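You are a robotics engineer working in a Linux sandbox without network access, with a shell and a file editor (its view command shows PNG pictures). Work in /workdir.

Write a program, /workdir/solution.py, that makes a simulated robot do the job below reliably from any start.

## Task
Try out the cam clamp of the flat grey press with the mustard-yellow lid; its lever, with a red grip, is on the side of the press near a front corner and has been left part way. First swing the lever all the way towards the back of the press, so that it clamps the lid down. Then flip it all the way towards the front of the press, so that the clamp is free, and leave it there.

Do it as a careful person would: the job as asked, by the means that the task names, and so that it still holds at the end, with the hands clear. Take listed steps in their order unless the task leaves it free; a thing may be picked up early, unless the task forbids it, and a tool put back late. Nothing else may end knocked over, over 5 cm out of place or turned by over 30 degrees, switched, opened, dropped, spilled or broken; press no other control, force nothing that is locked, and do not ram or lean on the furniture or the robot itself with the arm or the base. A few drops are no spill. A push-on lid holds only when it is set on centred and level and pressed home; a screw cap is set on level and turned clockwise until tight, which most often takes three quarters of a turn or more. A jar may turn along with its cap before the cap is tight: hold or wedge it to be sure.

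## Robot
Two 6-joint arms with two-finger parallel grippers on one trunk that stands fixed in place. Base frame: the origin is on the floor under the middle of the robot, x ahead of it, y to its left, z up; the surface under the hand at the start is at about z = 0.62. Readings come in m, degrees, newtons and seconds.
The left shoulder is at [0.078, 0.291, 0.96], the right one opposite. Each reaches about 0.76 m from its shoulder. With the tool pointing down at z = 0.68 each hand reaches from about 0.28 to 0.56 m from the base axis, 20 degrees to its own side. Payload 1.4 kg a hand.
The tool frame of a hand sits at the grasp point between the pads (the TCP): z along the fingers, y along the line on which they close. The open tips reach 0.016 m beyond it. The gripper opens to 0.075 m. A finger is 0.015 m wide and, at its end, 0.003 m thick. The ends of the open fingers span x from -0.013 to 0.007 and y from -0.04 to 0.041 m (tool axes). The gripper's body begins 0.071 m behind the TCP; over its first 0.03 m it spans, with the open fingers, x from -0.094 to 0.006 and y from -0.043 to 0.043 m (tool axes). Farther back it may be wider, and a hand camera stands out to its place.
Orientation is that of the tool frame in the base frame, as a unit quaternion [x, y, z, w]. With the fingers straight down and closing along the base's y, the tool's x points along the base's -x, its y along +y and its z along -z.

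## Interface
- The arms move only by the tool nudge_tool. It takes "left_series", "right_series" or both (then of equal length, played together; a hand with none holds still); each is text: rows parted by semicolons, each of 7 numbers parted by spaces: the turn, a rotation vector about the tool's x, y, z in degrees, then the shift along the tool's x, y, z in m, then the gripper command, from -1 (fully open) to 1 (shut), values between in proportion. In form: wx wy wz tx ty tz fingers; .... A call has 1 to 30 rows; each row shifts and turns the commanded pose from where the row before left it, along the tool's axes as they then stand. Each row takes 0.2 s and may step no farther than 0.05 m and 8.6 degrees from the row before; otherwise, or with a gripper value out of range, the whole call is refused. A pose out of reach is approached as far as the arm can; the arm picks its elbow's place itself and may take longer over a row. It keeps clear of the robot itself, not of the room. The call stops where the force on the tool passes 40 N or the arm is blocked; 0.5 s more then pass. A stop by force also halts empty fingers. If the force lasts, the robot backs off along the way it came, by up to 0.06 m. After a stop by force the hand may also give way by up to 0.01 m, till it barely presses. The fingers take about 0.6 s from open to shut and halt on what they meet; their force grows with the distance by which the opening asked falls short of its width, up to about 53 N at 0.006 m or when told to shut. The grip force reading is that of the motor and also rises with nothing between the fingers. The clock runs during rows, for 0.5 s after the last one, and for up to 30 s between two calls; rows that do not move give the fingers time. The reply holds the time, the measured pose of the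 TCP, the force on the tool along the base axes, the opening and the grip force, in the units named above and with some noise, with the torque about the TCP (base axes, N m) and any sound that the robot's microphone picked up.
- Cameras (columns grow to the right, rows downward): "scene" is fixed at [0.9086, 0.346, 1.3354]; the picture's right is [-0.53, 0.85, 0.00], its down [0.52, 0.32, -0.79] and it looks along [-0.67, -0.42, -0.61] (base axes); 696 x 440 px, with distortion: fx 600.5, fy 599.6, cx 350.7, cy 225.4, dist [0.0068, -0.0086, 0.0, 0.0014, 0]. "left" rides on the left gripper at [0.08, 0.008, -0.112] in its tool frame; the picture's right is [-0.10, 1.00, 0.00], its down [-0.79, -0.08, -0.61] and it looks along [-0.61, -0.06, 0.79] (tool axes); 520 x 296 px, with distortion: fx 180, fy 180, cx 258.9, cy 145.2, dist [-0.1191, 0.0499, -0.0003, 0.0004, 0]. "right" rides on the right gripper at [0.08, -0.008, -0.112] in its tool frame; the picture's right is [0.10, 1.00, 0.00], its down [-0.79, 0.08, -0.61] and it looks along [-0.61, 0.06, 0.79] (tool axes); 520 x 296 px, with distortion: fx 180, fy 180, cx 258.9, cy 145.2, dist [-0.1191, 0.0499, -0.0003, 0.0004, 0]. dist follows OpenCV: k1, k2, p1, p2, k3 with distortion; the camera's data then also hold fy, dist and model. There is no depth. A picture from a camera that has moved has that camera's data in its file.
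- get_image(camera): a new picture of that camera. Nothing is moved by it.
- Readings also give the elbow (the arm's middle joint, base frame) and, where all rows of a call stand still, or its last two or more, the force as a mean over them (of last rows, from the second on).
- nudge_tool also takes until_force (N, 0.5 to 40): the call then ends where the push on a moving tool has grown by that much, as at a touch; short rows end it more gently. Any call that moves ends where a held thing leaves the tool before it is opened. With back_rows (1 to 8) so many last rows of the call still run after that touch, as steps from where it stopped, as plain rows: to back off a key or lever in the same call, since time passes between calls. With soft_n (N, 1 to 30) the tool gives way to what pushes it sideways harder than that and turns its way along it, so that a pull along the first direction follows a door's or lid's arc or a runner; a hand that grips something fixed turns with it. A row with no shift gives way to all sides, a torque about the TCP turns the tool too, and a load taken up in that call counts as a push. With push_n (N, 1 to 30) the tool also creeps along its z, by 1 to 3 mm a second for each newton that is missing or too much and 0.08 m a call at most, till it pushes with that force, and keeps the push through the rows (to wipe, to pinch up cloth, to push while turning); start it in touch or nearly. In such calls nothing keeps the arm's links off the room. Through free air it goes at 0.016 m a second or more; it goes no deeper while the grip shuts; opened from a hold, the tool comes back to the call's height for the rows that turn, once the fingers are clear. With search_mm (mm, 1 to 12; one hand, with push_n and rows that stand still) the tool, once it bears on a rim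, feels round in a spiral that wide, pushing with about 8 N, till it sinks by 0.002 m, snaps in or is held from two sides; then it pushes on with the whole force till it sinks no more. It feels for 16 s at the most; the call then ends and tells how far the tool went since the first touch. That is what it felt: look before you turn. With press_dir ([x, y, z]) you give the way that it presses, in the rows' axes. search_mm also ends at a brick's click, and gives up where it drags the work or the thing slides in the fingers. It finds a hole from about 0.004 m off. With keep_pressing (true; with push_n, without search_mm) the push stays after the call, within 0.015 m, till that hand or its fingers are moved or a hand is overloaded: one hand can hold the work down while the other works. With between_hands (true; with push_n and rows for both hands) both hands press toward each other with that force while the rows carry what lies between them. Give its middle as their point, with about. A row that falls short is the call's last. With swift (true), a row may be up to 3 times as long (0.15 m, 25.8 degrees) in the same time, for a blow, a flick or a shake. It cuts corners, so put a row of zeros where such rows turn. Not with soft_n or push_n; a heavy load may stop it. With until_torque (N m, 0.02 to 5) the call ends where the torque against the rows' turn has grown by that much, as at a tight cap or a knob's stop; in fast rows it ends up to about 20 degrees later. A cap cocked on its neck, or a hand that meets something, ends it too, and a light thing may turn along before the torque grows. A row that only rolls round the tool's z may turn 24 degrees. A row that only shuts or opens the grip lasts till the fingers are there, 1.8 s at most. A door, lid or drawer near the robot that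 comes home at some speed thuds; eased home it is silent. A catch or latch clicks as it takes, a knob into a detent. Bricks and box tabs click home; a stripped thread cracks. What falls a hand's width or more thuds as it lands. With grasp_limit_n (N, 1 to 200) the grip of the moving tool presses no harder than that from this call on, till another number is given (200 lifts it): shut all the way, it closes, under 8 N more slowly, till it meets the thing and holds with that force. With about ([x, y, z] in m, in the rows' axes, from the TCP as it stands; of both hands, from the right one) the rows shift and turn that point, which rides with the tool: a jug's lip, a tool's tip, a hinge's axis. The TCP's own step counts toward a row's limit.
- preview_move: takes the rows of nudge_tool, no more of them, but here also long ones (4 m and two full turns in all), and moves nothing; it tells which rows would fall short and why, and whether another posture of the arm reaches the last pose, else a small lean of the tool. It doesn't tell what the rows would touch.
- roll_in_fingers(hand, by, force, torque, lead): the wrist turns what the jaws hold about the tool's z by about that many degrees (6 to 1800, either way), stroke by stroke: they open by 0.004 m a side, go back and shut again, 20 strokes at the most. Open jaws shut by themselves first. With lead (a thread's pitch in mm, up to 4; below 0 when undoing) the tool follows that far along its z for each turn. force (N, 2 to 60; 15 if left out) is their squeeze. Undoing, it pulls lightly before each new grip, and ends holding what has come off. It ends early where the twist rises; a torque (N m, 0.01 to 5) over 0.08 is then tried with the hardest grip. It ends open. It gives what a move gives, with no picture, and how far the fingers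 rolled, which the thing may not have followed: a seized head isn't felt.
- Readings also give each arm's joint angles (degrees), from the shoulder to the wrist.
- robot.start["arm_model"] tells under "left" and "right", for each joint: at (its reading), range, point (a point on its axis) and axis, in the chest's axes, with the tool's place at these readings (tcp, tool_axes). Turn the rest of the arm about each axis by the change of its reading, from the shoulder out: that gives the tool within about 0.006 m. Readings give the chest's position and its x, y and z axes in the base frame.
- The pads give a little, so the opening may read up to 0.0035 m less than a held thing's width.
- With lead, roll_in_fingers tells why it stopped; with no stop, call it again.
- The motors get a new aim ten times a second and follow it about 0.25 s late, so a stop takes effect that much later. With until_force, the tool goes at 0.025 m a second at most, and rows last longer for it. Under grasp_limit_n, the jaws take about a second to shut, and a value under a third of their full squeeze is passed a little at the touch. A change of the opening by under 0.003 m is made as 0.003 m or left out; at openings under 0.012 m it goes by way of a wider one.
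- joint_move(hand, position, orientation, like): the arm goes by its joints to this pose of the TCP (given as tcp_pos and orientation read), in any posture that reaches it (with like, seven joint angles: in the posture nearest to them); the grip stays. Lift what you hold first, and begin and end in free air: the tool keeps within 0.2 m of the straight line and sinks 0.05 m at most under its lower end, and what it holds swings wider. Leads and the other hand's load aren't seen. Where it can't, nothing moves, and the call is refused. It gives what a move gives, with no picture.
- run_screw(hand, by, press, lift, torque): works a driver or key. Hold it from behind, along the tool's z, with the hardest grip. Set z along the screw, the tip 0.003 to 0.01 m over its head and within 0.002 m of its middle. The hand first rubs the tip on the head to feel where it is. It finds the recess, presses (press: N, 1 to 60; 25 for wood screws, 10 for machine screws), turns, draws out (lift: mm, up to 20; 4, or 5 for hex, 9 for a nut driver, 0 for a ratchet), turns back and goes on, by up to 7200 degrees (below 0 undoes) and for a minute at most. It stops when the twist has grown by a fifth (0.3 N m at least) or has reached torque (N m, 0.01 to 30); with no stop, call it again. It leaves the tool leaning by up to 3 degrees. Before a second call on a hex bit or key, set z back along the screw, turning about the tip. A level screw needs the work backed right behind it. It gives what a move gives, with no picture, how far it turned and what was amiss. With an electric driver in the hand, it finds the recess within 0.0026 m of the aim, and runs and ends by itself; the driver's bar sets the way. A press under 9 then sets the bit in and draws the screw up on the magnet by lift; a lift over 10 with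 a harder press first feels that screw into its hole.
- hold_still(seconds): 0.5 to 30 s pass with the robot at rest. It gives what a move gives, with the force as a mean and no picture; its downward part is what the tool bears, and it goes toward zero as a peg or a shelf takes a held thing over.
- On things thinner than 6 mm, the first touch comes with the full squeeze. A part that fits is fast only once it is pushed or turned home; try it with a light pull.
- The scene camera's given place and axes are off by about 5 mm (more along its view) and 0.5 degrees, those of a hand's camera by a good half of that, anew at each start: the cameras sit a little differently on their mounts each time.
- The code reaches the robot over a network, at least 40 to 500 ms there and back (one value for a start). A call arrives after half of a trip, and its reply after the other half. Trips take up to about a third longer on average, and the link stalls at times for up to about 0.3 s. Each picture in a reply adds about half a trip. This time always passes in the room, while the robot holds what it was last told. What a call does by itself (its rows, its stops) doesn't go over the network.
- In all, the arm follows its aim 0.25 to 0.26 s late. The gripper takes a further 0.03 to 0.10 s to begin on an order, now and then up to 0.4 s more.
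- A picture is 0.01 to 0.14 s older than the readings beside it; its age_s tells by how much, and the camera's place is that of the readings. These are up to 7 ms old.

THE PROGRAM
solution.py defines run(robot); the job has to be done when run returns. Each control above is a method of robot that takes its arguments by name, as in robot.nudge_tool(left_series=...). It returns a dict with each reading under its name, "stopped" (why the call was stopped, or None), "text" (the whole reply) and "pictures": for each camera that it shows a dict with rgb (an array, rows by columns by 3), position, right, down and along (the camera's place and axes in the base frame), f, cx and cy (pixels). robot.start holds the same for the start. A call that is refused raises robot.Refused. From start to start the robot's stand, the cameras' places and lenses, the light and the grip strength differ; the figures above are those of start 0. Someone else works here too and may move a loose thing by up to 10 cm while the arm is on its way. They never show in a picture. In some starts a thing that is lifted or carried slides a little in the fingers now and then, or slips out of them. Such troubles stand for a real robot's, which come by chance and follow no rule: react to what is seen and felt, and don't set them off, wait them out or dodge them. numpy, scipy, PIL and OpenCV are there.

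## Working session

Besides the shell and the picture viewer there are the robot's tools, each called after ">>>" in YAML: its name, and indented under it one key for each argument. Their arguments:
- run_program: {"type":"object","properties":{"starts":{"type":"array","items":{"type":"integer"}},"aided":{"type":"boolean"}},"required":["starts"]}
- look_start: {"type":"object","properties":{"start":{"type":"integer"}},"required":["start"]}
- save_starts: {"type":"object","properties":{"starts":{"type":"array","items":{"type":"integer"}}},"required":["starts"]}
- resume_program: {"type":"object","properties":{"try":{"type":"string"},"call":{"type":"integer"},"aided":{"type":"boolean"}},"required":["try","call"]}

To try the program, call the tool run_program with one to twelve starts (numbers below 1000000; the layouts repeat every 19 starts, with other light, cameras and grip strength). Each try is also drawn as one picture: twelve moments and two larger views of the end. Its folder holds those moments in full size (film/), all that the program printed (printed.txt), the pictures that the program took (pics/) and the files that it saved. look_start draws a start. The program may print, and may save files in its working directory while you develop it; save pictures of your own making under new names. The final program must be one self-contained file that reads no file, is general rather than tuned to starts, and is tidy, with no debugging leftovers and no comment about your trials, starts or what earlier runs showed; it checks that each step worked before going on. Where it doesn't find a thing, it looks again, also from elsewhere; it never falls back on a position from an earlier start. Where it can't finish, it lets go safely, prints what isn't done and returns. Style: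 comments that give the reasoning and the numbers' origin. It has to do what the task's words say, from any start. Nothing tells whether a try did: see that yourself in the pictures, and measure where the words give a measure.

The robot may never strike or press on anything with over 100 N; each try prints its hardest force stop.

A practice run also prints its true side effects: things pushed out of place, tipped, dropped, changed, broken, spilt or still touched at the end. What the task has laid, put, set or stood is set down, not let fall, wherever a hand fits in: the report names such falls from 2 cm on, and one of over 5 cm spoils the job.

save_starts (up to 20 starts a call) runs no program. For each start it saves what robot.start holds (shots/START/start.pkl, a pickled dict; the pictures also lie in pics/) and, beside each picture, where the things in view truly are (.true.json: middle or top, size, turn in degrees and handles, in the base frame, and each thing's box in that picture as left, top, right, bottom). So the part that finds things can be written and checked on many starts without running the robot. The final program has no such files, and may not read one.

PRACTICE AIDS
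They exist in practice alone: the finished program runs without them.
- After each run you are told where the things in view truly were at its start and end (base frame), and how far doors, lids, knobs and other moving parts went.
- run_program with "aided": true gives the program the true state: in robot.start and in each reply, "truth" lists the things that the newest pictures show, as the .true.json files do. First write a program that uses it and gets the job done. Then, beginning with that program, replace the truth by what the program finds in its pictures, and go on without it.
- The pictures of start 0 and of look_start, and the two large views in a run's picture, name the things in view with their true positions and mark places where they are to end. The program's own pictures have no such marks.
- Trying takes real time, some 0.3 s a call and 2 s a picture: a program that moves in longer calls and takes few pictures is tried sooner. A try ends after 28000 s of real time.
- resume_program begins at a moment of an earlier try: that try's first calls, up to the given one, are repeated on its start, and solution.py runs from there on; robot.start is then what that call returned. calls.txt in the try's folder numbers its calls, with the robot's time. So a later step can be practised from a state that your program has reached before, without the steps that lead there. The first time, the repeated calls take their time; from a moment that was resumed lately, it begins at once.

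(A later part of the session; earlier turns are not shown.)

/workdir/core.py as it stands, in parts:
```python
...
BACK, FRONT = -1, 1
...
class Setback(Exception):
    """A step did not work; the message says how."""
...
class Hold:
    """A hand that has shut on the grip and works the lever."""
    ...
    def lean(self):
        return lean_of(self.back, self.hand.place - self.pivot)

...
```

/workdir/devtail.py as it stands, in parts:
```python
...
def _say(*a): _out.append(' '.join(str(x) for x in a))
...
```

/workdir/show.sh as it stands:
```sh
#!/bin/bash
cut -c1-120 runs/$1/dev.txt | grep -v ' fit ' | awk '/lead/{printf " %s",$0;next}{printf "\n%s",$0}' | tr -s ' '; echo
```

>>> run_program:
  starts: [106,107,108,109,110,111]

```text
start 106: the program ran to its end; ended at 100 s after 71 calls; force stops 0; side effects: none; picture: runs/014_start106/film.png
truly, at the start (base frame, m): platen clamp lever middle [0.584, -0.068, 0.772], turned to 17.2 degrees (shut -4.0, open 40.0); blue paint swatch middle [0.443, 0.36, 0.852], turned -90.0 degrees; sprung shoe of the clamp lever middle [0.594, -0.083, 0.738], slid to -0.0 (shut 0.0, open 0.004); dry mounting press power switch middle [0.554, -0.135, 0.656], turned to -7.0 degrees (shut -7.0, open 7.0); light box dimmer dial middle [0.516, 0.42, 0.895], turned to 0.0 degrees (shut 0.0, open 120.0); heated platen middle [0.696, -0.305, 0.717], turned to -0.0 degrees (shut 0.0, open 65.0)
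truly, at the end (base frame, m): platen clamp lever middle [0.541, -0.068, 0.749], turned to 40.0 degrees (shut -4.0, open 40.0); blue paint swatch middle [0.443, 0.36, 0.852], turned -90.0 degrees; light box dimmer dial middle [0.516, 0.42, 0.895], turned to 0.0 degrees (shut 0.0, open 120.0); drawing pencil middle [0.448, 0.56, 0.854], turned -85.0 degrees
truly, parts that move: platen clamp lever turns from -4 (shut) to 40 (open) degrees: 17.2 at the start, -4 to 40 on the way, 40 at the end; sprung shoe of the clamp lever slides from 0 (shut) to 4 (open) mm: -0 at the start, -0 to 2.4 on the way, -0 at the end; dry mounting press power switch turns from -7 (shut) to 7 (open) degrees: -7 at the start, -7 to -7 on the way, -7 at the end; light box dimmer dial turns from 0 (shut) to 120 (open) degrees: 0 at the start, 0 to 0 on the way, 0 at the end; heated platen turns from 0 (shut) to 65 (open) degrees: -0 at the start, -0 to -0 on the way, -0 at the end; desk fan vanes turns from 0 (shut) to 180 (open) degrees: 0 at the start, 0 to 0 on the way, 0 at the end; desk fan speed dial turns from 0 (shut) to 120 (open) degrees: 0 at the start, 0 to 0 on the way, 0 at the end; top plan chest drawer slides from 0 (shut) to 613 (open) mm: 0 at the start, 0 to 0 on the way, 0 at the end
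Done: the lid was clamped, and the lever is now all the way to the front.

start 107: the program ran to its end; ended at 93 s after 66 calls; force stops 0; side effects: none; picture: runs/014_start107/film.png
truly, at the start (base frame, m): platen clamp lever middle [0.584, -0.018, 0.772], turned to 17.2 degrees (shut -4.0, open 40.0); blue paint swatch middle [0.443, 0.41, 0.852], turned -90.0 degrees; sprung shoe of the clamp lever middle [0.594, -0.033, 0.738], slid to -0.0 (shut 0.0, open 0.004); dry mounting press power switch middle [0.554, -0.085, 0.656], turned to -7.0 degrees (shut -7.0, open 7.0); light box dimmer dial middle [0.516, 0.47, 0.895], turned to 0.0 degrees (shut 0.0, open 120.0)
truly, at the end (base frame, m): platen clamp lever middle [0.541, -0.018, 0.749], turned to 40.0 degrees (shut -4.0, open 40.0); blue paint swatch middle [0.443, 0.41, 0.852], turned -90.0 degrees; light box dimmer dial middle [0.516, 0.47, 0.895], turned to 0.0 degrees (shut 0.0, open 120.0); drawing pencil middle [0.448, 0.61, 0.854], turned -85.0 degrees
truly, parts that move: platen clamp lever turns from -4 (shut) to 40 (open) degrees: 17.2 at the start, -4 to 40 on the way, 40 at the end; sprung shoe of the clamp lever slides from 0 (shut) to 4 (open) mm: -0 at the start, -0 to 2.3 on the way, -0 at the end; dry mounting press power switch turns from -7 (shut) to 7 (open) degrees: -7 at the start, -7 to -7 on the way, -7 at the end; light box dimmer dial turns from 0 (shut) to 120 (open) degrees: 0 at the start, 0 to 0 on the way, 0 at the end; heated platen turns from 0 (shut) to 65 (open) degrees: -0 at the start, -0 to -0 on the way, -0 at the end; desk fan vanes turns from 0 (shut) to 180 (open) degrees: 0 at the start, 0 to 0 on the way, 0 at the end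; desk fan speed dial turns from 0 (shut) to 120 (open) degrees: 0 at the start, 0 to 0 on the way, 0 at the end; top plan chest drawer slides from 0 (shut) to 613 (open) mm: 0 at the start, 0 to 0 on the way, 0 at the end
Done: the lid was clamped, and the lever is now all the way to the front.

start 108: the program ran to its end; ended at 92 s after 65 calls; force stops 0; side effects: none; picture: runs/014_start108/film.png
truly, at the start (base frame, m): platen clamp lever middle [0.584, -0.068, 0.772], turned to 17.2 degrees (shut -4.0, open 40.0); blue paint swatch middle [0.443, 0.36, 0.852], turned -90.0 degrees; sprung shoe of the clamp lever middle [0.594, -0.083, 0.738], slid to -0.0 (shut 0.0, open 0.004); light box dimmer dial middle [0.516, 0.42, 0.895], turned to 0.0 degrees (shut 0.0, open 120.0); dry mounting press power switch middle [0.554, -0.135, 0.656], turned to -7.0 degrees (shut -7.0, open 7.0)
truly, at the end (base frame, m): platen clamp lever middle [0.541, -0.068, 0.749], turned to 40.0 degrees (shut -4.0, open 40.0); blue paint swatch middle [0.443, 0.36, 0.852], turned -90.0 degrees; light box dimmer dial middle [0.516, 0.42, 0.895], turned to 0.0 degrees (shut 0.0, open 120.0); drawing pencil middle [0.448, 0.56, 0.854], turned -85.0 degrees
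truly, parts that move: platen clamp lever turns from -4 (shut) to 40 (open) degrees: 17.2 at the start, -4 to 40 on the way, 40 at the end; sprung shoe of the clamp lever slides from 0 (shut) to 4 (open) mm: -0 at the start, -0 to 2.4 on the way, -0 at the end; light box dimmer dial turns from 0 (shut) to 120 (open) degrees: 0 at the start, 0 to 0 on the way, 0 at the end; dry mounting press power switch turns from -7 (shut) to 7 (open) degrees: -7 at the start, -7 to -7 on the way, -7 at the end; heated platen turns from 0 (shut) to 65 (open) degrees: -0 at the start, -0 to -0 on the way, -0 at the end; desk fan vanes turns from 0 (shut) to 180 (open) degrees: 0 at the start, 0 to 0 on the way, 0 at the end; desk fan speed dial turns from 0 (shut) to 120 (open) degrees: 0 at the start, 0 to 0 on the way, 0 at the end; top plan chest drawer slides from 0 (shut) to 613 (open) mm: 0 at the start, 0 to 0 on the way, 0 at the end
Done: the lid was clamped, and the lever is now all the way to the front.

start 109: the program ran to its end; ended at 98 s after 64 calls; force stops 0; side effects: none; picture: runs/014_start109/film.png
truly, at the start (base frame, m): platen clamp lever middle [0.584, -0.018, 0.772], turned to 17.2 degrees (shut -4.0, open 40.0); blue paint swatch middle [0.443, 0.41, 0.852], turned -90.0 degrees; sprung shoe of the clamp lever middle [0.594, -0.033, 0.738], slid to -0.0 (shut 0.0, open 0.004); light box dimmer dial middle [0.516, 0.47, 0.895], turned to 0.0 degrees (shut 0.0, open 120.0); dry mounting press power switch middle [0.554, -0.085, 0.656], turned to -7.0 degrees (shut -7.0, open 7.0)
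truly, at the end (base frame, m): platen clamp lever middle [0.541, -0.018, 0.749], turned to 40.0 degrees (shut -4.0, open 40.0); blue paint swatch middle [0.443, 0.41, 0.852], turned -90.0 degrees; light box dimmer dial middle [0.516, 0.47, 0.895], turned to 0.0 degrees (shut 0.0, open 120.0); drawing pencil middle [0.448, 0.61, 0.854], turned -85.0 degrees
truly, parts that move: platen clamp lever turns from -4 (shut) to 40 (open) degrees: 17.2 at the start, -4 to 40 on the way, 40 at the end; sprung shoe of the clamp lever slides from 0 (shut) to 4 (open) mm: -0 at the start, -0 to 2.4 on the way, -0 at the end; light box dimmer dial turns from 0 (shut) to 120 (open) degrees: 0 at the start, 0 to 0 on the way, 0 at the end; dry mounting press power switch turns from -7 (shut) to 7 (open) degrees: -7 at the start, -7 to -7 on the way, -7 at the end; heated platen turns from 0 (shut) to 65 (open) degrees: -0 at the start, -0 to -0 on the way, -0 at the end; desk fan vanes turns from 0 (shut) to 180 (open) degrees: 0 at the start, 0 to 0 on the way, 0 at the end; desk fan speed dial turns from 0 (shut) to 120 (open) degrees: 0 at the start, 0 to 0 on the way, 0 at the end; top plan chest drawer slides from 0 (shut) to 613 (open) mm: 0 at the start, 0 to 0 on the way, 0 at the end
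Done: the lid was clamped, and the lever is now all the way to the front.

start 110: the program ran to its end; ended at 85 s after 61 calls; force stops 1, the hardest at 40 N; side effects: none; picture: runs/014_start110/film.png
truly, at the start (base frame, m): platen clamp lever middle [0.584, -0.068, 0.772], turned to 17.2 degrees (shut -4.0, open 40.0); blue paint swatch middle [0.443, 0.36, 0.852], turned -90.0 degrees; sprung shoe of the clamp lever middle [0.594, -0.083, 0.738], slid to -0.0 (shut 0.0, open 0.004); light box dimmer dial middle [0.516, 0.42, 0.895], turned to 0.0 degrees (shut 0.0, open 120.0); dry mounting press power switch middle [0.554, -0.135, 0.656], turned to -7.0 degrees (shut -7.0, open 7.0)
truly, at the end (base frame, m): platen clamp lever middle [0.541, -0.068, 0.749], turned to 40.0 degrees (shut -4.0, open 40.0); blue paint swatch middle [0.443, 0.36, 0.852], turned -90.0 degrees; light box dimmer dial middle [0.516, 0.42, 0.895], turned to 0.0 degrees (shut 0.0, open 120.0); drawing pencil middle [0.448, 0.56, 0.854], turned -85.0 degrees
truly, parts that move: platen clamp lever turns from -4 (shut) to 40 (open) degrees: 17.2 at the start, -4 to 40 on the way, 40 at the end; sprung shoe of the clamp lever slides from 0 (shut) to 4 (open) mm: -0 at the start, -0 to 2.4 on the way, -0 at the end; light box dimmer dial turns from 0 (shut) to 120 (open) degrees: 0 at the start, 0 to 0 on the way, 0 at the end; dry mounting press power switch turns from -7 (shut) to 7 (open) degrees: -7 at the start, -7 to -7 on the way, -7 at the end; desk fan vanes turns from 0 (shut) to 180 (open) degrees: 0 at the start, 0 to 0 on the way, 0 at the end; heated platen turns from 0 (shut) to 65 (open) degrees: -0 at the start, -0 to -0 on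 the way, -0 at the end; top plan chest drawer slides from 0 (shut) to 613 (open) mm: 0 at the start, 0 to 0 on the way, 0 at the end; desk fan speed dial turns from 0 (shut) to 120 (open) degrees: 0 at the start, 0 to 0 on the way, 0 at the end
Done: the lid was clamped, and the lever is now all the way to the front.

start 111: the program ran to its end; ended at 105 s after 64 calls; force stops 0; side effects: none; picture: runs/014_start111/film.png
truly, at the start (base frame, m): platen clamp lever middle [0.584, -0.018, 0.772], turned to 17.2 degrees (shut -4.0, open 40.0); sprung shoe of the clamp lever middle [0.594, -0.033, 0.738], slid to -0.0 (shut 0.0, open 0.004); dry mounting press power switch middle [0.554, -0.085, 0.656], turned to -7.0 degrees (shut -7.0, open 7.0); blue paint swatch middle [0.443, 0.41, 0.852], turned -90.0 degrees; heated platen middle [0.696, -0.255, 0.717], turned to -0.0 degrees (shut 0.0, open 65.0)
truly, at the end (base frame, m): platen clamp lever middle [0.541, -0.018, 0.749], turned to 40.0 degrees (shut -4.0, open 40.0); blue paint swatch middle [0.443, 0.41, 0.852], turned -90.0 degrees; light box dimmer dial middle [0.516, 0.47, 0.895], turned to 0.0 degrees (shut 0.0, open 120.0); drawing pencil middle [0.448, 0.61, 0.854], turned -85.0 degrees
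truly, parts that move: platen clamp lever turns from -4 (shut) to 40 (open) degrees: 17.2 at the start, -4 to 40 on the way, 40 at the end; sprung shoe of the clamp lever slides from 0 (shut) to 4 (open) mm: -0 at the start, -0 to 2.3 on the way, -0 at the end; dry mounting press power switch turns from -7 (shut) to 7 (open) degrees: -7 at the start, -7 to -7 on the way, -7 at the end; heated platen turns from 0 (shut) to 65 (open) degrees: -0 at the start, -0 to -0 on the way, -0 at the end; light box dimmer dial turns from 0 (shut) to 120 (open) degrees: 0 at the start, 0 to 0 on the way, 0 at the end; desk fan vanes turns from 0 (shut) to 180 (open) degrees: 0 at the start, 0 to 0 on the way, 0 at the end; desk fan speed dial turns from 0 (shut) to 120 (open) degrees: 0 at the start, 0 to 0 on the way, 0 at the end; top plan chest drawer slides from 0 (shut) to 613 (open) mm: 0 at the start, 0 to 0 on the way, 0 at the end
Done: the lid was clamped, and the lever is now all the way to the front.
```

```bash
cd /workdir && python3 stats.py 014 && grep -h FOUND runs/014_*/dev.txt | grep -v None; ./show.sh 014_start110
```

```text
014_start106 r 52N w 21.7..20.5 clk 1 cmd -36..40 push 26 pull 34 front 19 lean -9.5..34.1 seen   12.3   38.0 stops []  t 100.1 OK
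014_start107 r 58N w 21.4..20.4 clk 1 cmd -32..33 push 25 pull 29 front 18 lean -9.1..36.9 seen   14.6   40.7 stops []  t 93.1 OK
014_start108 r 56N w 20.6..20.2 clk 1 cmd -37..37 push 24 pull 32 front 14 lean -7.3..37.8 seen   15.1   40.7 stops []  t 91.8 OK
014_start109 r 56N w 21.8..20.7 clk 1 cmd -34..37 push 30 pull 27 front 16 lean -9.6..33.6 seen   12.1   37.5 stops []  t 97.6 OK
014_start110 r 60N w 19.8..19.5 clk 1 cmd -33..32 push 41 pull 30 front 20 lean -6.9..38.2 seen   15.3   40.5 stops [(24, 'force')]  t 85.2 OK
014_start111 r 55N w 20.9..20.2 clk 1 cmd -33..38 push 24 pull 33 front 15 lean -9.5..35.7 seen   13.5   41.8 stops []  t 104.4 OK
FOUND (array([ 0.58 , -0.078,  0.839]), 'lean 12.3', 'head 1.7')
FOUND (array([ 0.496, -0.079,  0.797]), 'lean 38.0', 'head 1.0')
FOUND (array([ 0.574, -0.042,  0.849]), 'lean 14.6', 'head -5.2')
FOUND (array([ 0.488, -0.033,  0.809]), 'lean 40.7', 'head -4.4')
FOUND (array([ 0.578, -0.085,  0.858]), 'lean 15.1', 'head 0.1')
FOUND (array([ 0.5  , -0.087,  0.809]), 'lean 40.7', 'head 0.1')
FOUND (array([ 0.577, -0.013,  0.83 ]), 'lean 12.1', 'head -1.0')
FOUND (array([ 0.492, -0.011,  0.792]), 'lean 37.5', 'head -0.9')
FOUND (array([ 0.566, -0.092,  0.86 ]), 'lean 15.3', 'head -0.1')
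FOUND (array([ 0.488, -0.093,  0.813]), 'lean 40.5', 'head -0.9')
FOUND (array([ 0.597, -0.044,  0.849]), 'lean 13.5', 'head 0.9')
FOUND (array([ 0.501, -0.037,  0.813]), 'lean 41.8', 'head 0.6')

FOUND None
 2 t 2.7 l [0.278 0.302 1.001] F [ 2. -1. 0.] |F| 2.1 w 0.0749 ang None 
 3 t 4.7 r [ 0.281 -0.299 0.999] F [ 2. 0. -0.] |F| 2.0 w 0.0749 ang None 
FOUND None
 5 t 7.6 l [0.379 0.102 1.031] F [-1. 2. -1.] |F| 2.4 w 0.0749 ang None 
 7 t 10.4 l [0.283 0.302 1.004] F [-0. -1. 2.] |F| 1.9 w 0.0749 ang None 
FOUND (array([ 0.566, -0.092, 0.86 ]), 'lean 15.3', 'head -0.1')
 8 t 11.5 l [0.282 0.302 1.004] F [-0. -1. 1.] |F| 1.1 w 0.0749 ang None 
 9 t 14.9 r [ 0.474 -0.095 0.864] F [-2. -2. 3.] |F| 4.3 w 0.0749 ang None 
seen [ 0.561 -0.066 0.863] rel [-14. 29. 86.] lean 16.0
11 t 16.4 r [ 0.474 -0.064 0.869] F [-1. -2. 2.] |F| 3.0 w 0.0749 ang None 
seen [ 0.567 -0.066 0.864] rel [-11. -2. 92.] lean 11.4
13 t 18.5 r [ 0.534 -0.065 0.858] F [-3. -3. 3.] |F| 5.5 w 0.0749 ang None 
seen [ 0.563 -0.069 0.865] rel [-12. -3. 28.] lean 14.4
15 t 20.2 r [ 0.574 -0.068 0.851] F [-3. -1. 2.] |F| 4.0 w 0.0749 ang None 
seen [ 0.562 -0.069 0.865] rel [-12. -2. -14.] lean 14.8
17 t 22.3 r [ 0.574 -0.068 0.851] F [-3. -1. 2.] |F| 3.7 w 0.0198 ang None 
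18 t 23.9 r [ 0.583 -0.068 0.853] F [-7. -0. 3.] |F| 8.1 w 0.0198 ang None lead -18 lean 12.7 gain 9.2
19 t 25.2 r [ 0.592 -0.068 0.855] F [-7. -1. 4.] |F| 8.0 w 0.0198 ang None lead -18 lean 10.2 gain 8.8
20 t 26.6 r [ 0.6 -0.068 0.857] F [-7. -1. 3.] |F| 7.7 w 0.0198 ang None lead -18 lean 7.9 gain 8.4
21 t 28.0 r [ 0.607 -0.068 0.858] F [-7. -1. 4.] |F| 8.3 w 0.0198 ang None lead -18 lean 5.8 gain 7.4
22 t 29.4 r [ 0.613 -0.069 0.859] F [-9. -2. 4.] |F|10.2 w 0.0198 ang None lead -18 lean 4.1 gain 5.9
23 t 30.8 r [ 0.616 -0.069 0.859] F [-15. -4. 6.] |F|16.3 w 0.0198 ang None lead -18 lean 3.4 gain 2.8
24 t 32.3 r [ 0.62 -0.07 0.86] F [-18. -3. 5.] |F|19.1 w 0.0198 ang None lead -23 lean 2.2 gain 4.1
25 t 33.7 r [ 0.622 -0.07 0.86 ] F [-20. -4. 5.] |F|21.3 w 0.0198 ang None lead -23 lean 1.6 gain 2.2
26 t 35.1 r [ 0.626 -0.07 0.861] F [-23. -3. 5.] |F|23.4 w 0.0198 ang None lead -28 lean 0.6 gain 3.7
27 t 36.4 r [ 0.629 -0.07 0.861] F [-23. -3. 5.] |F|23.6 w 0.0198 ang None lead -28 lean -0.3 gain 3.0
28 t 37.8 r [ 0.634 -0.071 0.862] F [-22. -2. 4.] |F|22.6 w 0.0198 ang None lead -31 lean -1.7 gain 5.2
29 t 39.2 r [ 0.642 -0.071 0.862] F [-19. -2. 3.] |F|19.0 w 0.0198 ang None lead -31 lean -3.9 gain 7.6
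30 t 40.6 r [ 0.646 -0.071 0.861] F [-22. -3. 5.] |F|22.4 w 0.0198 ang None lead -31 lean -5.0 gain 4.1
31 t 41.9 r [ 0.648 -0.071 0.861] F [-30. -6. 7.] |F|30.9 w 0.0198 ang None lead -31 lean -5.5 gain 1.6
32 t 42.9 r [ 0.653 -0.069 0.861] F [-39. -8. 10.] |F|40.7 w 0.0195 ang None click the force on the lead -33 lean -6.9 gain 4.9
33 t 44.3 r [ 0.651 -0.065 0.86 ] F [ 8. 1. -1.] |F| 8.1 w 0.0195 ang None lead 0 lean -6.5 gain -1.4
34 t 45.7 r [ 0.65 -0.065 0.861] F [23. 5. -7.] |F|25.1 w 0.0195 ang None lead 18 lean -6.1 gain 1.4
35 t 47.0 r [ 0.649 -0.064 0.861] F [28. 6. -9.] |F|30.2 w 0.0195 ang None lead 21 lean -5.9 gain 0.6
36 t 48.4 r [ 0.649 -0.064 0.861] F [27. 4. -7.] |F|28.6 w 0.0195 ang None lead 23 lean -5.8 gain 0.3
37 t 49.8 r [ 0.649 -0.064 0.861] F [28. 4. -7.] |F|29.4 w 0.0195 ang None lead 26 lean -5.7 gain 0.6
38 t 51.2 r [ 0.648 -0.064 0.86 ] F [28. 3. -6.] |F|28.8 w 0.0195 ang None lead 28 lean -5.5 gain 0.7
39 t 52.5 r [ 0.646 -0.063 0.861] F [29. 3. -7.] |F|30.3 w 0.0195 ang None lead 30 lean -5.1 gain 1.3
40 t 53.9 r [ 0.636 -0.064 0.86 ] F [15. -0. -3.] |F|15.6 w 0.0195 ang None lead 32 lean -2.2 gain 10.4
41 t 55.5 r [ 0.63 -0.066 0.861] F [13. 4. -6.] |F|14.5 w 0.0195 ang None lead 18 lean -0.6 gain 5.6
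42 t 56.9 r [ 0.619 -0.066 0.86 ] F [ 7. 2. -4.] |F| 8.7 w 0.0195 ang None lead 18 lean 2.4 gain 10.9
43 t 58.2 r [ 0.605 -0.067 0.858] F [ 6. 3. -4.] |F| 8.1 w 0.0195 ang None lead 18 lean 6.5 gain 14.5
44 t 59.6 r [ 0.59 -0.067 0.855] F [ 6. 3. -4.] |F| 7.5 w 0.0195 ang None lead 18 lean 10.7 gain 15.1
45 t 61.0 r [ 0.574 -0.067 0.85 ] F [ 6. 4. -5.] |F| 8.9 w 0.0195 ang None lead 18 lean 15.5 gain 16.9
46 t 62.4 r [ 0.555 -0.067 0.843] F [ 6. 4. -6.] |F| 8.9 w 0.0195 ang None lead 18 lean 21.1 gain 19.9
47 t 63.9 r [ 0.534 -0.066 0.832] F [ 5. 3. -5.] |F| 7.9 w 0.0195 ang None lead 18 lean 27.9 gain 24.4
48 t 65.5 r [ 0.51 -0.065 0.815] F [ 6. 2. -3.] |F| 6.5 w 0.0195 ang None lead 18 lean 36.2 gain 29.5
49 t 67.1 r [ 0.505 -0.065 0.812] F [16. 3. -3.] |F|16.4 w 0.0195 ang None lead 18 lean 37.9 gain 6.0
50 t 68.5 r [ 0.504 -0.065 0.812] F [19. 3. -4.] |F|19.8 w 0.0195 ang None lead 18 lean 38.2 gain 1.1
51 t 69.6 r [ 0.506 -0.065 0.813] F [ 6. 2. -4.] |F| 7.5 w 0.0195 ang None 
52 t 72.0 r [ 0.506 -0.066 0.813] F [ 0. -0. -0.] |F| 0.2 w 0.0749 ang None 
53 t 74.0 r [ 0.433 -0.064 0.84 ] F [ 3. 1. -3.] |F| 3.9 w 0.0749 ang None 
54 t 77.4 r [ 0.275 -0.296 1. ] F [-4. 1. -2.] |F| 4.4 w 0.0749 ang None 
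FOUND None
56 t 78.5 l [0.282 0.302 1.002] F [ 0. -0. -0.] |F| 0.3 w 0.0749 ang None 
57 t 79.5 r [ 0.275 -0.296 1. ] F [-3. 1. -2.] |F| 3.4 w 0.0749 ang None 
FOUND None
59 t 82.3 l [0.378 0.106 1.033] F [-3. 2. -2.] |F| 4.5 w 0.0749 ang None 
61 t 85.2 l [0.283 0.303 1.004] F [-1. -0. 1.] |F| 1.3 w 0.0749 ang None 
FOUND (array([ 0.488, -0.093, 0.813]), 'lean 40.5', 'head -0.9')
```

```bash
cd /workdir && cat > fault_slip.py <<'EOF'

# ---- fault: hold lost mid-cam, then lost while clamped; the other hand has to finish ----
_faults=['cam','clamped']
_s2=Hold.step
def _s3(self,way,n):
    g=_s2(self,way,n)
    if _faults and _faults[0]=='cam' and way==BACK and self.lean()<1: _faults.pop(0);_say('FAULT cam');raise Setback('fault mid cam')
    if _faults and _faults[0]=='clamped' and way==FRONT: _faults.pop(0);_say('FAULT clamped');raise Setback('fault clamped')
    return g
Hold.step=_s3
EOF
cat core.py devtail.py fault_slip.py > solution.py; python3 -c "import solution"
```

```text
(no output)
```

>>> run_program:
  starts: [112,114,115,117]

```text
start 112: the program ran to its end; ended at 132 s after 89 calls; force stops 0; side effects: none; picture: runs/015_start112/film.png
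truly, at the start (base frame, m): platen clamp lever middle [0.584, -0.068, 0.772], turned to 17.2 degrees (shut -4.0, open 40.0); blue paint swatch middle [0.443, 0.36, 0.852], turned -90.0 degrees; sprung shoe of the clamp lever middle [0.594, -0.083, 0.738], slid to -0.0 (shut 0.0, open 0.004); dry mounting press power switch middle [0.554, -0.135, 0.656], turned to -7.0 degrees (shut -7.0, open 7.0); light box dimmer dial middle [0.516, 0.42, 0.895], turned to 0.0 degrees (shut 0.0, open 120.0); heated platen middle [0.696, -0.305, 0.717], turned to -0.0 degrees (shut 0.0, open 65.0)
truly, at the end (base frame, m): platen clamp lever middle [0.541, -0.068, 0.749], turned to 40.0 degrees (shut -4.0, open 40.0); blue paint swatch middle [0.443, 0.36, 0.852], turned -90.0 degrees; light box dimmer dial middle [0.516, 0.42, 0.895], turned to 0.0 degrees (shut 0.0, open 120.0)
truly, parts that move: platen clamp lever turns from -4 (shut) to 40 (open) degrees: 17.2 at the start, -4 to 40 on the way, 40 at the end; sprung shoe of the clamp lever slides from 0 (shut) to 4 (open) mm: -0 at the start, -0 to 2.3 on the way, -0 at the end; dry mounting press power switch turns from -7 (shut) to 7 (open) degrees: -7 at the start, -7 to -7 on the way, -7 at the end; light box dimmer dial turns from 0 (shut) to 120 (open) degrees: 0 at the start, 0 to 0 on the way, 0 at the end; heated platen turns from 0 (shut) to 65 (open) degrees: -0 at the start, -0 to -0 on the way, -0 at the end; desk fan vanes turns from 0 (shut) to 180 (open) degrees: 0 at the start, 0 to 0 on the way, 0 at the end; desk fan speed dial turns from 0 (shut) to 120 (open) degrees: 0 at the start, 0 to 0 on the way, 0 at the end; top plan chest drawer slides from 0 (shut) to 613 (open) mm: 0 at the start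, 0 to 0 on the way, 0 at the end
Attempt 1: fault mid cam.
Attempt 2: fault clamped.
Done: the lid was clamped, and the lever is now all the way to the front.

start 114: the program ran to its end; ended at 195 s after 134 calls; force stops 10, the hardest at 40 N; side effects: none; picture: runs/015_start114/film.png
truly, at the start (base frame, m): platen clamp lever middle [0.584, 0.032, 0.772], turned to 17.2 degrees (shut -4.0, open 40.0); blue paint swatch middle [0.443, 0.46, 0.852], turned -90.0 degrees; sprung shoe of the clamp lever middle [0.594, 0.017, 0.738], slid to -0.0 (shut 0.0, open 0.004)
truly, at the end (base frame, m): platen clamp lever middle [0.541, 0.032, 0.749], turned to 40.0 degrees (shut -4.0, open 40.0); blue paint swatch middle [0.443, 0.46, 0.852], turned -90.0 degrees; light box dimmer dial middle [0.516, 0.52, 0.895], turned to 0.0 degrees (shut 0.0, open 120.0)
truly, parts that move: platen clamp lever turns from -4 (shut) to 40 (open) degrees: 17.2 at the start, -4 to 40 on the way, 40 at the end; sprung shoe of the clamp lever slides from 0 (shut) to 4 (open) mm: -0 at the start, -0 to 2.4 on the way, -0 at the end; dry mounting press power switch turns from -7 (shut) to 7 (open) degrees: -7 at the start, -7 to -7 on the way, -7 at the end; heated platen turns from 0 (shut) to 65 (open) degrees: -0 at the start, -0 to -0 on the way, -0 at the end; desk fan vanes turns from 0 (shut) to 180 (open) degrees: 0 at the start, 0 to 0 on the way, 0 at the end; desk fan speed dial turns from 0 (shut) to 120 (open) degrees: 0 at the start, 0 to 0 on the way, 0 at the end; top plan chest drawer slides from 0 (shut) to 613 (open) mm: 0 at the start, 0 to 0 on the way, 0 at the end; light box dimmer dial turns from 0 (shut) to 120 (open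) degrees: 0 at the start, 0 to 0 on the way, 0 at the end
Attempt 1: fault mid cam.
Attempt 2: fault clamped.
Attempt 3: the lever stuck short of its front stop.
Done: the lid was clamped, and the lever is now all the way to the front.

start 115: the program ran to its end; ended at 131 s after 84 calls; force stops 0; side effects: none; picture: runs/015_start115/film.png
truly, at the start (base frame, m): platen clamp lever middle [0.584, -0.018, 0.772], turned to 17.2 degrees (shut -4.0, open 40.0); blue paint swatch middle [0.443, 0.41, 0.852], turned -90.0 degrees; sprung shoe of the clamp lever middle [0.594, -0.033, 0.738], slid to -0.0 (shut 0.0, open 0.004); dry mounting press power switch middle [0.554, -0.085, 0.656], turned to -7.0 degrees (shut -7.0, open 7.0); light box dimmer dial middle [0.516, 0.47, 0.895], turned to 0.0 degrees (shut 0.0, open 120.0); heated platen middle [0.696, -0.255, 0.717], turned to -0.0 degrees (shut 0.0, open 65.0)
truly, at the end (base frame, m): platen clamp lever middle [0.541, -0.018, 0.749], turned to 40.0 degrees (shut -4.0, open 40.0); blue paint swatch middle [0.443, 0.41, 0.852], turned -90.0 degrees; light box dimmer dial middle [0.516, 0.47, 0.895], turned to 0.0 degrees (shut 0.0, open 120.0); drawing pencil middle [0.448, 0.61, 0.854], turned -85.0 degrees
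truly, parts that move: platen clamp lever turns from -4 (shut) to 40 (open) degrees: 17.2 at the start, -4 to 40 on the way, 40 at the end; sprung shoe of the clamp lever slides from 0 (shut) to 4 (open) mm: -0 at the start, -0 to 2.4 on the way, -0 at the end; dry mounting press power switch turns from -7 (shut) to 7 (open) degrees: -7 at the start, -7 to -7 on the way, -7 at the end; light box dimmer dial turns from 0 (shut) to 120 (open) degrees: 0 at the start, 0 to 0 on the way, 0 at the end; heated platen turns from 0 (shut) to 65 (open) degrees: -0 at the start, -0 to -0 on the way, -0 at the end; desk fan vanes turns from 0 (shut) to 180 (open) degrees: 0 at the start, 0 to 0 on the way, 0 at the end; desk fan speed dial turns from 0 (shut) to 120 (open) degrees: 0 at the start, 0 to 0 on the way, 0 at the end; top plan chest drawer slides from 0 (shut) to 613 (open) mm: 0 at the start, 0 to 0 on the way, 0 at the end
Attempt 1: fault mid cam.
Attempt 2: fault clamped.
Done: the lid was clamped, and the lever is now all the way to the front.

start 117: the program ran to its end; ended at 168 s after 99 calls; force stops 1, the hardest at 40 N; side effects: none; picture: runs/015_start117/film.png
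truly, at the start (base frame, m): platen clamp lever middle [0.584, 0.032, 0.772], turned to 17.2 degrees (shut -4.0, open 40.0); blue paint swatch middle [0.443, 0.46, 0.852], turned -90.0 degrees; sprung shoe of the clamp lever middle [0.594, 0.017, 0.738], slid to -0.0 (shut 0.0, open 0.004); light box dimmer dial middle [0.516, 0.52, 0.895], turned to 0.0 degrees (shut 0.0, open 120.0); dry mounting press power switch middle [0.554, -0.035, 0.656], turned to -7.0 degrees (shut -7.0, open 7.0)
truly, at the end (base frame, m): platen clamp lever middle [0.541, 0.032, 0.749], turned to 40.0 degrees (shut -4.0, open 40.0); blue paint swatch middle [0.443, 0.46, 0.852], turned -90.0 degrees; light box dimmer dial middle [0.516, 0.52, 0.895], turned to 0.0 degrees (shut 0.0, open 120.0); drawing pencil middle [0.448, 0.66, 0.854], turned -85.0 degrees
truly, parts that move: platen clamp lever turns from -4 (shut) to 40 (open) degrees: 17.2 at the start, -4 to 40 on the way, 40 at the end; sprung shoe of the clamp lever slides from 0 (shut) to 4 (open) mm: -0 at the start, -0 to 2.4 on the way, -0 at the end; light box dimmer dial turns from 0 (shut) to 120 (open) degrees: 0 at the start, 0 to 0 on the way, 0 at the end; dry mounting press power switch turns from -7 (shut) to 7 (open) degrees: -7 at the start, -7 to -7 on the way, -7 at the end; desk fan vanes turns from 0 (shut) to 180 (open) degrees: 0 at the start, 0 to 0 on the way, 0 at the end; heated platen turns from 0 (shut) to 65 (open) degrees: -0 at the start, -0 to -0 on the way, -0 at the end; desk fan speed dial turns from 0 (shut) to 120 (open) degrees: 0 at the start, 0 to 0 on the way, 0 at the end; top plan chest drawer slides from 0 (shut) to 613 (open) mm: 0 at the start, 0 to 0 on the way, 0 at the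 end
Attempt 1: fault mid cam.
Attempt 2: fault clamped.
Done: the lid was clamped, and the lever is now all the way to the front.
```

```bash
cd /workdir && ./show.sh 015_start114 | cut -c1-125 | sed -n '14,170p'
```

```text
13 t 17.2 l [0.602 0.034 0.855] F [-8. 1. 4.] |F| 8.9 w 0.0205 ang None lead -18 lean 9.1 gain 6.5
14 t 18.6 l [0.608 0.034 0.856] F [-7. 1. 4.] |F| 8.4 w 0.0205 ang None lead -18 lean 7.4 gain 6.1
15 t 19.9 l [0.613 0.034 0.856] F [-11. 3. 5.] |F|12.6 w 0.0205 ang None lead -18 lean 6.1 gain 4.6
16 t 21.4 l [0.615 0.035 0.856] F [-14. 5. 6.] |F|16.2 w 0.0203 ang None lead -18 lean 5.6 gain 1.8
17 t 22.9 l [0.618 0.036 0.857] F [-17. 3. 5.] |F|18.0 w 0.0203 ang None lead -23 lean 4.8 gain 3.0
18 t 24.5 l [0.621 0.037 0.858] F [-19. 1. 4.] |F|19.1 w 0.0203 ang None lead -28 lean 3.7 gain 3.6
19 t 25.9 l [0.624 0.037 0.858] F [-23. 4. 5.] |F|23.8 w 0.0203 ang None lead -28 lean 3.1 gain 2.2
20 t 27.4 l [0.626 0.038 0.859] F [-22. 2. 3.] |F|22.7 w 0.0203 ang None lead -32 lean 2.3 gain 3.0
21 t 28.8 l [0.63 0.037 0.859] F [-23. 3. 3.] |F|23.4 w 0.0203 ang None lead -32 lean 1.3 gain 3.3
22 t 30.1 l [0.634 0.037 0.859] F [-22. 3. 3.] |F|22.2 w 0.0203 ang None lead -32 lean 0.3 gain 3.9
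FAULT cam
23 t 31.7 l [0.632 0.035 0.858] F [ 2. -1. 1.] |F| 2.2 w 0.0202 ang None 
24 t 33.6 l [0.633 0.036 0.859] F [ 1. -1. 0.] |F| 1.4 w 0.0751 ang None 
25 t 35.6 l [0.566 0.042 0.884] F [ 4. -2. -2.] |F| 4.5 w 0.0751 ang None 
26 t 39.8 l [0.28 0.301 1. ] F [-5. -0. -4.] |F| 6.8 w 0.0751 ang None 
FOUND (array([0.615, 0.023, 0.868]), 'lean 2.3', 'head 0.4')
28 t 40.9 r [ 0.278 -0.302 1. ] F [1. 0. 0.] |F| 0.9 w 0.0751 ang None 
29 t 44.9 l [0.522 0.022 0.874] F [-2. 2. 3.] |F| 4.0 w 0.0751 ang None 
seen [0.621 0.029 0.87 ] rel [-14. 6. 99.] lean -2.2
31 t 47.0 l [0.587 0.028 0.866] F [-4. 2. 2.] |F| 5.2 w 0.0751 ang None 
seen [0.622 0.032 0.871] rel [-11. 4. 33.] lean -1.8
33 t 48.6 l [0.625 0.033 0.856] F [-4. 2. 1.] |F| 5.0 w 0.0751 ang None 
seen [0.621 0.032 0.871] rel [-14. -1. -6.] lean -1.8
35 t 50.7 l [0.625 0.034 0.856] F [-4. 2. 2.] |F| 5.2 w 0.0211 ang None 
36 t 52.1 l [0.627 0.035 0.856] F [-14. 2. 5.] |F|15.2 w 0.0211 ang None lead -18 lean 1.8 gain 1.9
37 t 53.7 l [0.63 0.035 0.857] F [-16. 2. 4.] |F|16.2 w 0.0211 ang None lead -24 lean 1.1 gain 2.4
38 t 55.2 l [0.636 0.037 0.857] F [-18. 2. 3.] |F|18.1 w 0.0209 ang None lead -29 lean -0.8 gain 6.6
39 t 56.6 l [0.64 0.037 0.857] F [-21. 4. 4.] |F|21.5 w 0.0209 ang None lead -29 lean -1.9 gain 4.0
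40 t 58.0 l [0.642 0.037 0.857] F [-25. 5. 6.] |F|26.3 w 0.0209 ang None lead -29 lean -2.3 gain 1.6
41 t 59.3 l [0.643 0.037 0.857] F [-29. 6. 6.] |F|30.7 w 0.0209 ang None lead -32 lean -2.7 gain 1.4
42 t 60.7 l [0.65 0.038 0.857] F [-22. 4. 4.] |F|22.7 w 0.0207 ang None click lead -34 lean -4.6 gain 6.6
43 t 62.7 l [0.647 0.034 0.856] F [-4. 3. 1.] |F| 5.2 w 0.0205 ang None lead 0 lean -3.8 gain -2.7
44 t 64.0 l [0.645 0.031 0.857] F [12. -0. -4.] |F|12.3 w 0.0205 ang None lead 18 lean -3.2 gain 2.1
FAULT clamped
45 t 65.0 l [0.646 0.032 0.856] F [ 2. -0. -1.] |F| 2.7 w 0.0205 ang None 
46 t 67.0 l [0.645 0.032 0.856] F [ 1. -0. -1.] |F| 1.2 w 0.0751 ang None 
47 t 68.9 l [0.577 0.035 0.882] F [ 4. -2. -2.] |F| 4.7 w 0.0751 ang None 
48 t 73.1 l [0.278 0.301 0.999] F [-3. -2. -4.] |F| 5.1 w 0.0751 ang None 
FOUND (array([0.637, 0.024, 0.869]), 'lean -3.1', 'head 0.4')
50 t 74.2 l [0.278 0.301 0.999] F [-2. -1. -2.] |F| 3.1 w 0.0751 ang None 
51 t 78.6 r [0.54 0.019 0.873] F [-2. -3. 2.] |F| 4.3 w 0.0751 ang None 
seen [0.646 0.027 0.851] rel [ 2. 7. 108.] lean -11.1
53 t 79.9 r [0.549 0.026 0.854] F [-3. -2. 1.] |F| 3.7 w 0.0751 ang None 
seen [0.646 0.027 0.853] rel [-17. 0. 95.] lean -8.1
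55 t 82.0 r [0.61 0.029 0.85 ] F [-3. -4. 1.] |F| 5.0 w 0.0751 ang None 
seen [0.646 0.027 0.856] rel [-12. -2. 35.] lean -8.2
57 t 83.8 r [0.65 0.026 0.841] F [-5. -4. 3.] |F| 7.5 w 0.0751 ang None 
seen [0.648 0.029 0.858] rel [-16. 3. -5.] lean -9.7
59 t 85.9 r [0.65 0.03 0.842] F [-3. -2. 2.] |F| 4.1 w 0.0221 ang None 
60 t 87.2 r [0.647 0.032 0.843] F [11. 2. -3.] |F|12.1 w 0.022 ang None lead 18 lean -2.1 gain 3.6
61 t 88.6 r [0.646 0.033 0.843] F [18. 6. -5.] |F|19.3 w 0.0218 ang None lead 18 lean -2.1 gain 0.1
62 t 90.0 r [0.645 0.033 0.843] F [22. 7. 0.] |F|23.4 w 0.0218 ang None lead 23 lean -1.7 gain 1.3
63 t 91.3 r [0.644 0.034 0.843] F [26. 6. -1.] |F|26.6 w 0.0218 ang None lead 26 lean -1.5 gain 0.9
64 t 92.7 r [0.643 0.034 0.843] F [28. 6. 0.] |F|28.8 w 0.0218 ang None lead 29 lean -1.2 gain 0.8
65 t 94.1 r [0.643 0.034 0.843] F [33. 7. -0.] |F|33.4 w 0.0218 ang None lead 31 lean -1.1 gain 0.6
66 t 95.4 r [0.642 0.034 0.843] F [31. 5. -0.] |F|31.6 w 0.0218 ang None lead 33 lean -1.0 gain 0.4
67 t 96.3 r [0.647 0.033 0.842] F [ 6. 1. -0.] |F| 6.7 w 0.0218 ang None the force on the lead 34 lean -2.1 gain -4.2
68 t 98.3 r [0.642 0.035 0.844] F [30. 4. -0.] |F|30.1 w 0.0218 ang None lead 33 lean -0.9 gain 4.5
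69 t 99.2 r [0.646 0.033 0.843] F [ 5. 2. -1.] |F| 5.7 w 0.0218 ang None the force on the lead 33 lean -2.0 gain -3.9
70 t101.2 r [0.642 0.034 0.844] F [30. 5. -0.] |F|30.6 w 0.0218 ang None lead 31 lean -0.8 gain 4.0
71 t102.2 r [0.646 0.033 0.843] F [40. 11. -2.] |F|41.7 w 0.0218 ang None the force on the lead 31 lean -1.9 gain -3.9
72 t103.9 r [0.642 0.034 0.844] F [29. 4. -0.] |F|29.4 w 0.0218 ang None lead 30 lean -0.7 gain 4.4
73 t104.9 r [0.646 0.033 0.842] F [2. 1. 0.] |F| 2.4 w 0.0218 ang None the force on the lead 30 lean -1.9 gain -4.2
74 t106.6 r [0.642 0.034 0.844] F [26. 3. -0.] |F|26.7 w 0.0218 ang None lead 28 lean -0.8 gain 3.8
75 t108.0 r [0.641 0.034 0.844] F [33. 8. -0.] |F|33.8 w 0.0218 ang None lead 28 lean -0.6 gain 0.7
76 t109.4 r [0.641 0.034 0.844] F [34. 8. -0.] |F|35.3 w 0.0218 ang None lead 29 lean -0.5 gain 0.5
77 t110.2 r [0.645 0.033 0.843] F [5. 2. 0.] |F| 5.8 w 0.0218 ang None the force on the lead 30 lean -1.8 gain -4.7
78 t112.0 r [0.641 0.034 0.844] F [30. 6. -0.] |F|30.5 w 0.0218 ang None lead 28 lean -0.7 gain 4.0
79 t113.3 r [0.641 0.034 0.844] F [36. 9. -1.] |F|37.2 w 0.0218 ang None lead 28 lean -0.4 gain 0.9
80 t114.7 r [0.644 0.032 0.843] F [14. 6. 0.] |F|15.2 w 0.0218 ang None 
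81 t116.7 r [0.636 0.036 0.84 ] F [ 6. 4. -3.] |F| 7.2 w 0.0751 ang None 
82 t118.6 r [0.567 0.035 0.871] F [ 4. 2. -5.] |F| 6.2 w 0.0751 ang None 
83 t123.2 r [ 0.267 -0.293 0.995] F [ 0. 0. -2.] |F| 2.0 w 0.0751 ang None 
FOUND (array([0.637, 0.025, 0.87 ]), 'lean -3.3', 'head 0.4')
85 t124.3 l [0.279 0.301 0.999] F [-1. -0. -0.] |F| 0.7 w 0.0751 ang None 
86 t128.7 r [0.536 0.025 0.876] F [-3. -3. 2.] |F| 4.9 w 0.0751 ang None 
seen [0.644 0.026 0.852] rel [ 4. 2. 110.] lean -7.4
88 t130.0 r [0.546 0.026 0.855] F [-4. -3. 3.] |F| 5.8 w 0.0751 ang None 
seen [0.646 0.026 0.852] rel [-15. 1. 99.] lean -7.4
90 t132.1 r [0.612 0.024 0.849] F [-3. -2. 2.] |F| 4.6 w 0.0751 ang None 
seen [0.647 0.028 0.855] rel [-12. 4. 33.] lean -8.4
92 t133.8 r [0.65 0.026 0.842] F [-5. -1. 1.] |F| 5.1 w 0.0751 ang None 
seen [0.647 0.029 0.858] rel [-15. 3. -5.] lean -9.6
94 t135.9 r [0.651 0.03 0.843] F [-4. -3. 2.] |F| 5.3 w 0.0221 ang None 
95 t137.5 r [0.647 0.033 0.844] F [19. 6. -6.] |F|21.0 w 0.022 ang None lead 18 lean -2.2 gain 3.8
96 t138.8 r [0.647 0.033 0.844] F [24. 8. -7.] |F|25.8 w 0.022 ang None lead 18 lean -2.1 gain 0.5
97 t140.2 r [0.646 0.033 0.845] F [27. 7. -7.] |F|28.5 w 0.022 ang None lead 21 lean -1.8 gain 0.9
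98 t141.6 r [0.645 0.034 0.845] F [30. 8. -1.] |F|30.6 w 0.022 ang None lead 23 lean -1.7 gain 0.6
99 t142.9 r [0.644 0.034 0.845] F [32. 9. -1.] |F|33.3 w 0.022 ang None lead 25 lean -1.5 gain 0.7
100 t144.3 r [0.644 0.034 0.845] F [32. 8. -1.] |F|32.7 w 0.022 ang None lead 26 lean -1.3 gain 0.6
101 t145.7 r [0.643 0.034 0.845] F [32. 7. -1.] |F|32.9 w 0.0218 ang None lead 28 lean -1.2 gain 0.5
102 t146.9 r [0.648 0.033 0.844] F [35. 8. -0.] |F|36.0 w 0.0218 ang None the force on the lead 29 lean -2.4 gain -4.4
103 t148.7 r [0.644 0.034 0.845] F [26. 4. 0.] |F|26.5 w 0.0218 ang None lead 28 lean -1.5 gain 3.4
104 t150.1 r [0.644 0.034 0.845] F [35. 9. -1.] |F|35.7 w 0.0218 ang None lead 28 lean -1.3 gain 0.4
105 t151.4 r [0.644 0.034 0.845] F [32. 6. 0.] |F|32.7 w 0.0218 ang None lead 28 lean -1.3 gain 0.2
106 t152.8 r [0.643 0.034 0.845] F [34. 8. -0.] |F|34.9 w 0.0218 ang None lead 29 lean -1.1 gain 0.8
107 t153.7 r [0.648 0.033 0.844] F [6. 2. 1.] |F| 6.2 w 0.0216 ang None the force on the lead 30 lean -2.5 gain -5.2
108 t155.5 r [0.644 0.034 0.845] F [27. 4. -0.] |F|27.5 w 0.0218 ang None lead 29 lean -1.4 gain 4.1
109 t156.4 r [0.648 0.033 0.844] F [4. 1. 0.] |F| 4.6 w 0.0218 ang None the force on the lead 29 lean -2.4 gain -3.8
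110 t158.2 r [0.644 0.034 0.845] F [28. 5. -0.] |F|28.5 w 0.0216 ang None lead 27 lean -1.5 gain 3.5
111 t159.6 r [0.644 0.034 0.845] F [34. 9. -1.] |F|35.6 w 0.0216 ang None lead 27 lean -1.4 gain 0.2
112 t160.5 r [0.648 0.033 0.844] F [39. 11. -2.] |F|40.8 w 0.0216 ang None the force on the lead 28 lean -2.5 gain -3.8
113 t162.3 r [0.644 0.034 0.845] F [26. 5. -0.] |F|26.5 w 0.0216 ang None lead 26 lean -1.5 gain 3.6
114 t163.7 r [0.644 0.034 0.845] F [33. 9. -1.] |F|34.3 w 0.0216 ang None lead 26 lean -1.3 gain 0.4
115 t165.1 r [0.643 0.034 0.845] F [34. 9. -0.] |F|35.3 w 0.0218 ang None lead 27 lean -1.2 gain 0.4
116 t166.0 r [0.648 0.033 0.844] F [ 6. 2. -1.] |F| 5.8 w 0.0218 ang None the force on the lead 28 lean -2.5 gain -4.4
117 t167.8 r [0.644 0.034 0.845] F [26. 4. 0.] |F|26.2 w 0.0216 ang None lead 26 lean -1.5 gain 3.6
118 t169.2 r [0.644 0.034 0.845] F [33. 8. -1.] |F|34.4 w 0.0218 ang None lead 26 lean -1.3 gain 0.6
119 t170.5 r [0.643 0.034 0.845] F [34. 9. -0.] |F|35.0 w 0.0218 ang None lead 27 lean -1.2 gain 0.3
120 t171.9 r [0.642 0.034 0.845] F [33. 7. -0.] |F|33.8 w 0.0218 ang None lead 28 lean -0.9 gain 1.0
121 t173.2 r [0.63 0.034 0.845] F [23. 5. -0.] |F|23.4 w 0.0218 ang None lead 29 lean 2.5 gain 12.2
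122 t174.8 r [0.613 0.032 0.845] F [ 8. 4. -0.] |F| 9.0 w 0.0218 ang None lead 18 lean 7.1 gain 16.3
123 t176.2 r [0.592 0.032 0.842] F [ 7. 5. -0.] |F| 8.8 w 0.0216 ang None lead 18 lean 13.0 gain 20.9
124 t177.8 r [0.569 0.032 0.837] F [ 6. 3. -0.] |F| 6.8 w 0.0216 ang None lead 18 lean 19.6 gain 23.6
125 t179.3 r [0.546 0.032 0.829] F [ 6. 4. -0.] |F| 6.7 w 0.0216 ang None lead 18 lean 26.0 gain 22.8
126 t180.9 r [0.526 0.032 0.819] F [5. 2. 0.] |F| 5.5 w 0.0216 ang None lead 18 lean 32.2 gain 21.9
127 t182.5 r [0.508 0.032 0.807] F [5. 2. 0.] |F| 5.4 w 0.0216 ang None lead 18 lean 37.9 gain 20.5
128 t184.0 r [0.495 0.032 0.798] F [9. 3. 0.] |F| 9.1 w 0.0216 ang None lead 18 lean 42.1 gain 14.8
129 t185.4 r [0.495 0.032 0.798] F [15. 6. 0.] |F|16.0 w 0.0218 ang None lead 18 lean 42.2 gain 0.4
130 t186.6 r [0.496 0.032 0.798] F [ 4. -2. -0.] |F| 4.5 w 0.0218 ang None 
131 t188.8 r [0.49 0.037 0.798] F [ 1. -1. -1.] |F| 1.7 w 0.0751 ang None 
132 t190.7 r [0.423 0.039 0.829] F [ 2. 2. -3.] |F| 4.1 w 0.0751 ang None 
133 t195.0 r [ 0.268 -0.29 1.001] F [-2. 1. -1.] |F| 2.4 w 0.0751 ang None 
FOUND (array([0.48 , 0.024, 0.819]), 'lean 41.7', 'head -0.3')
```

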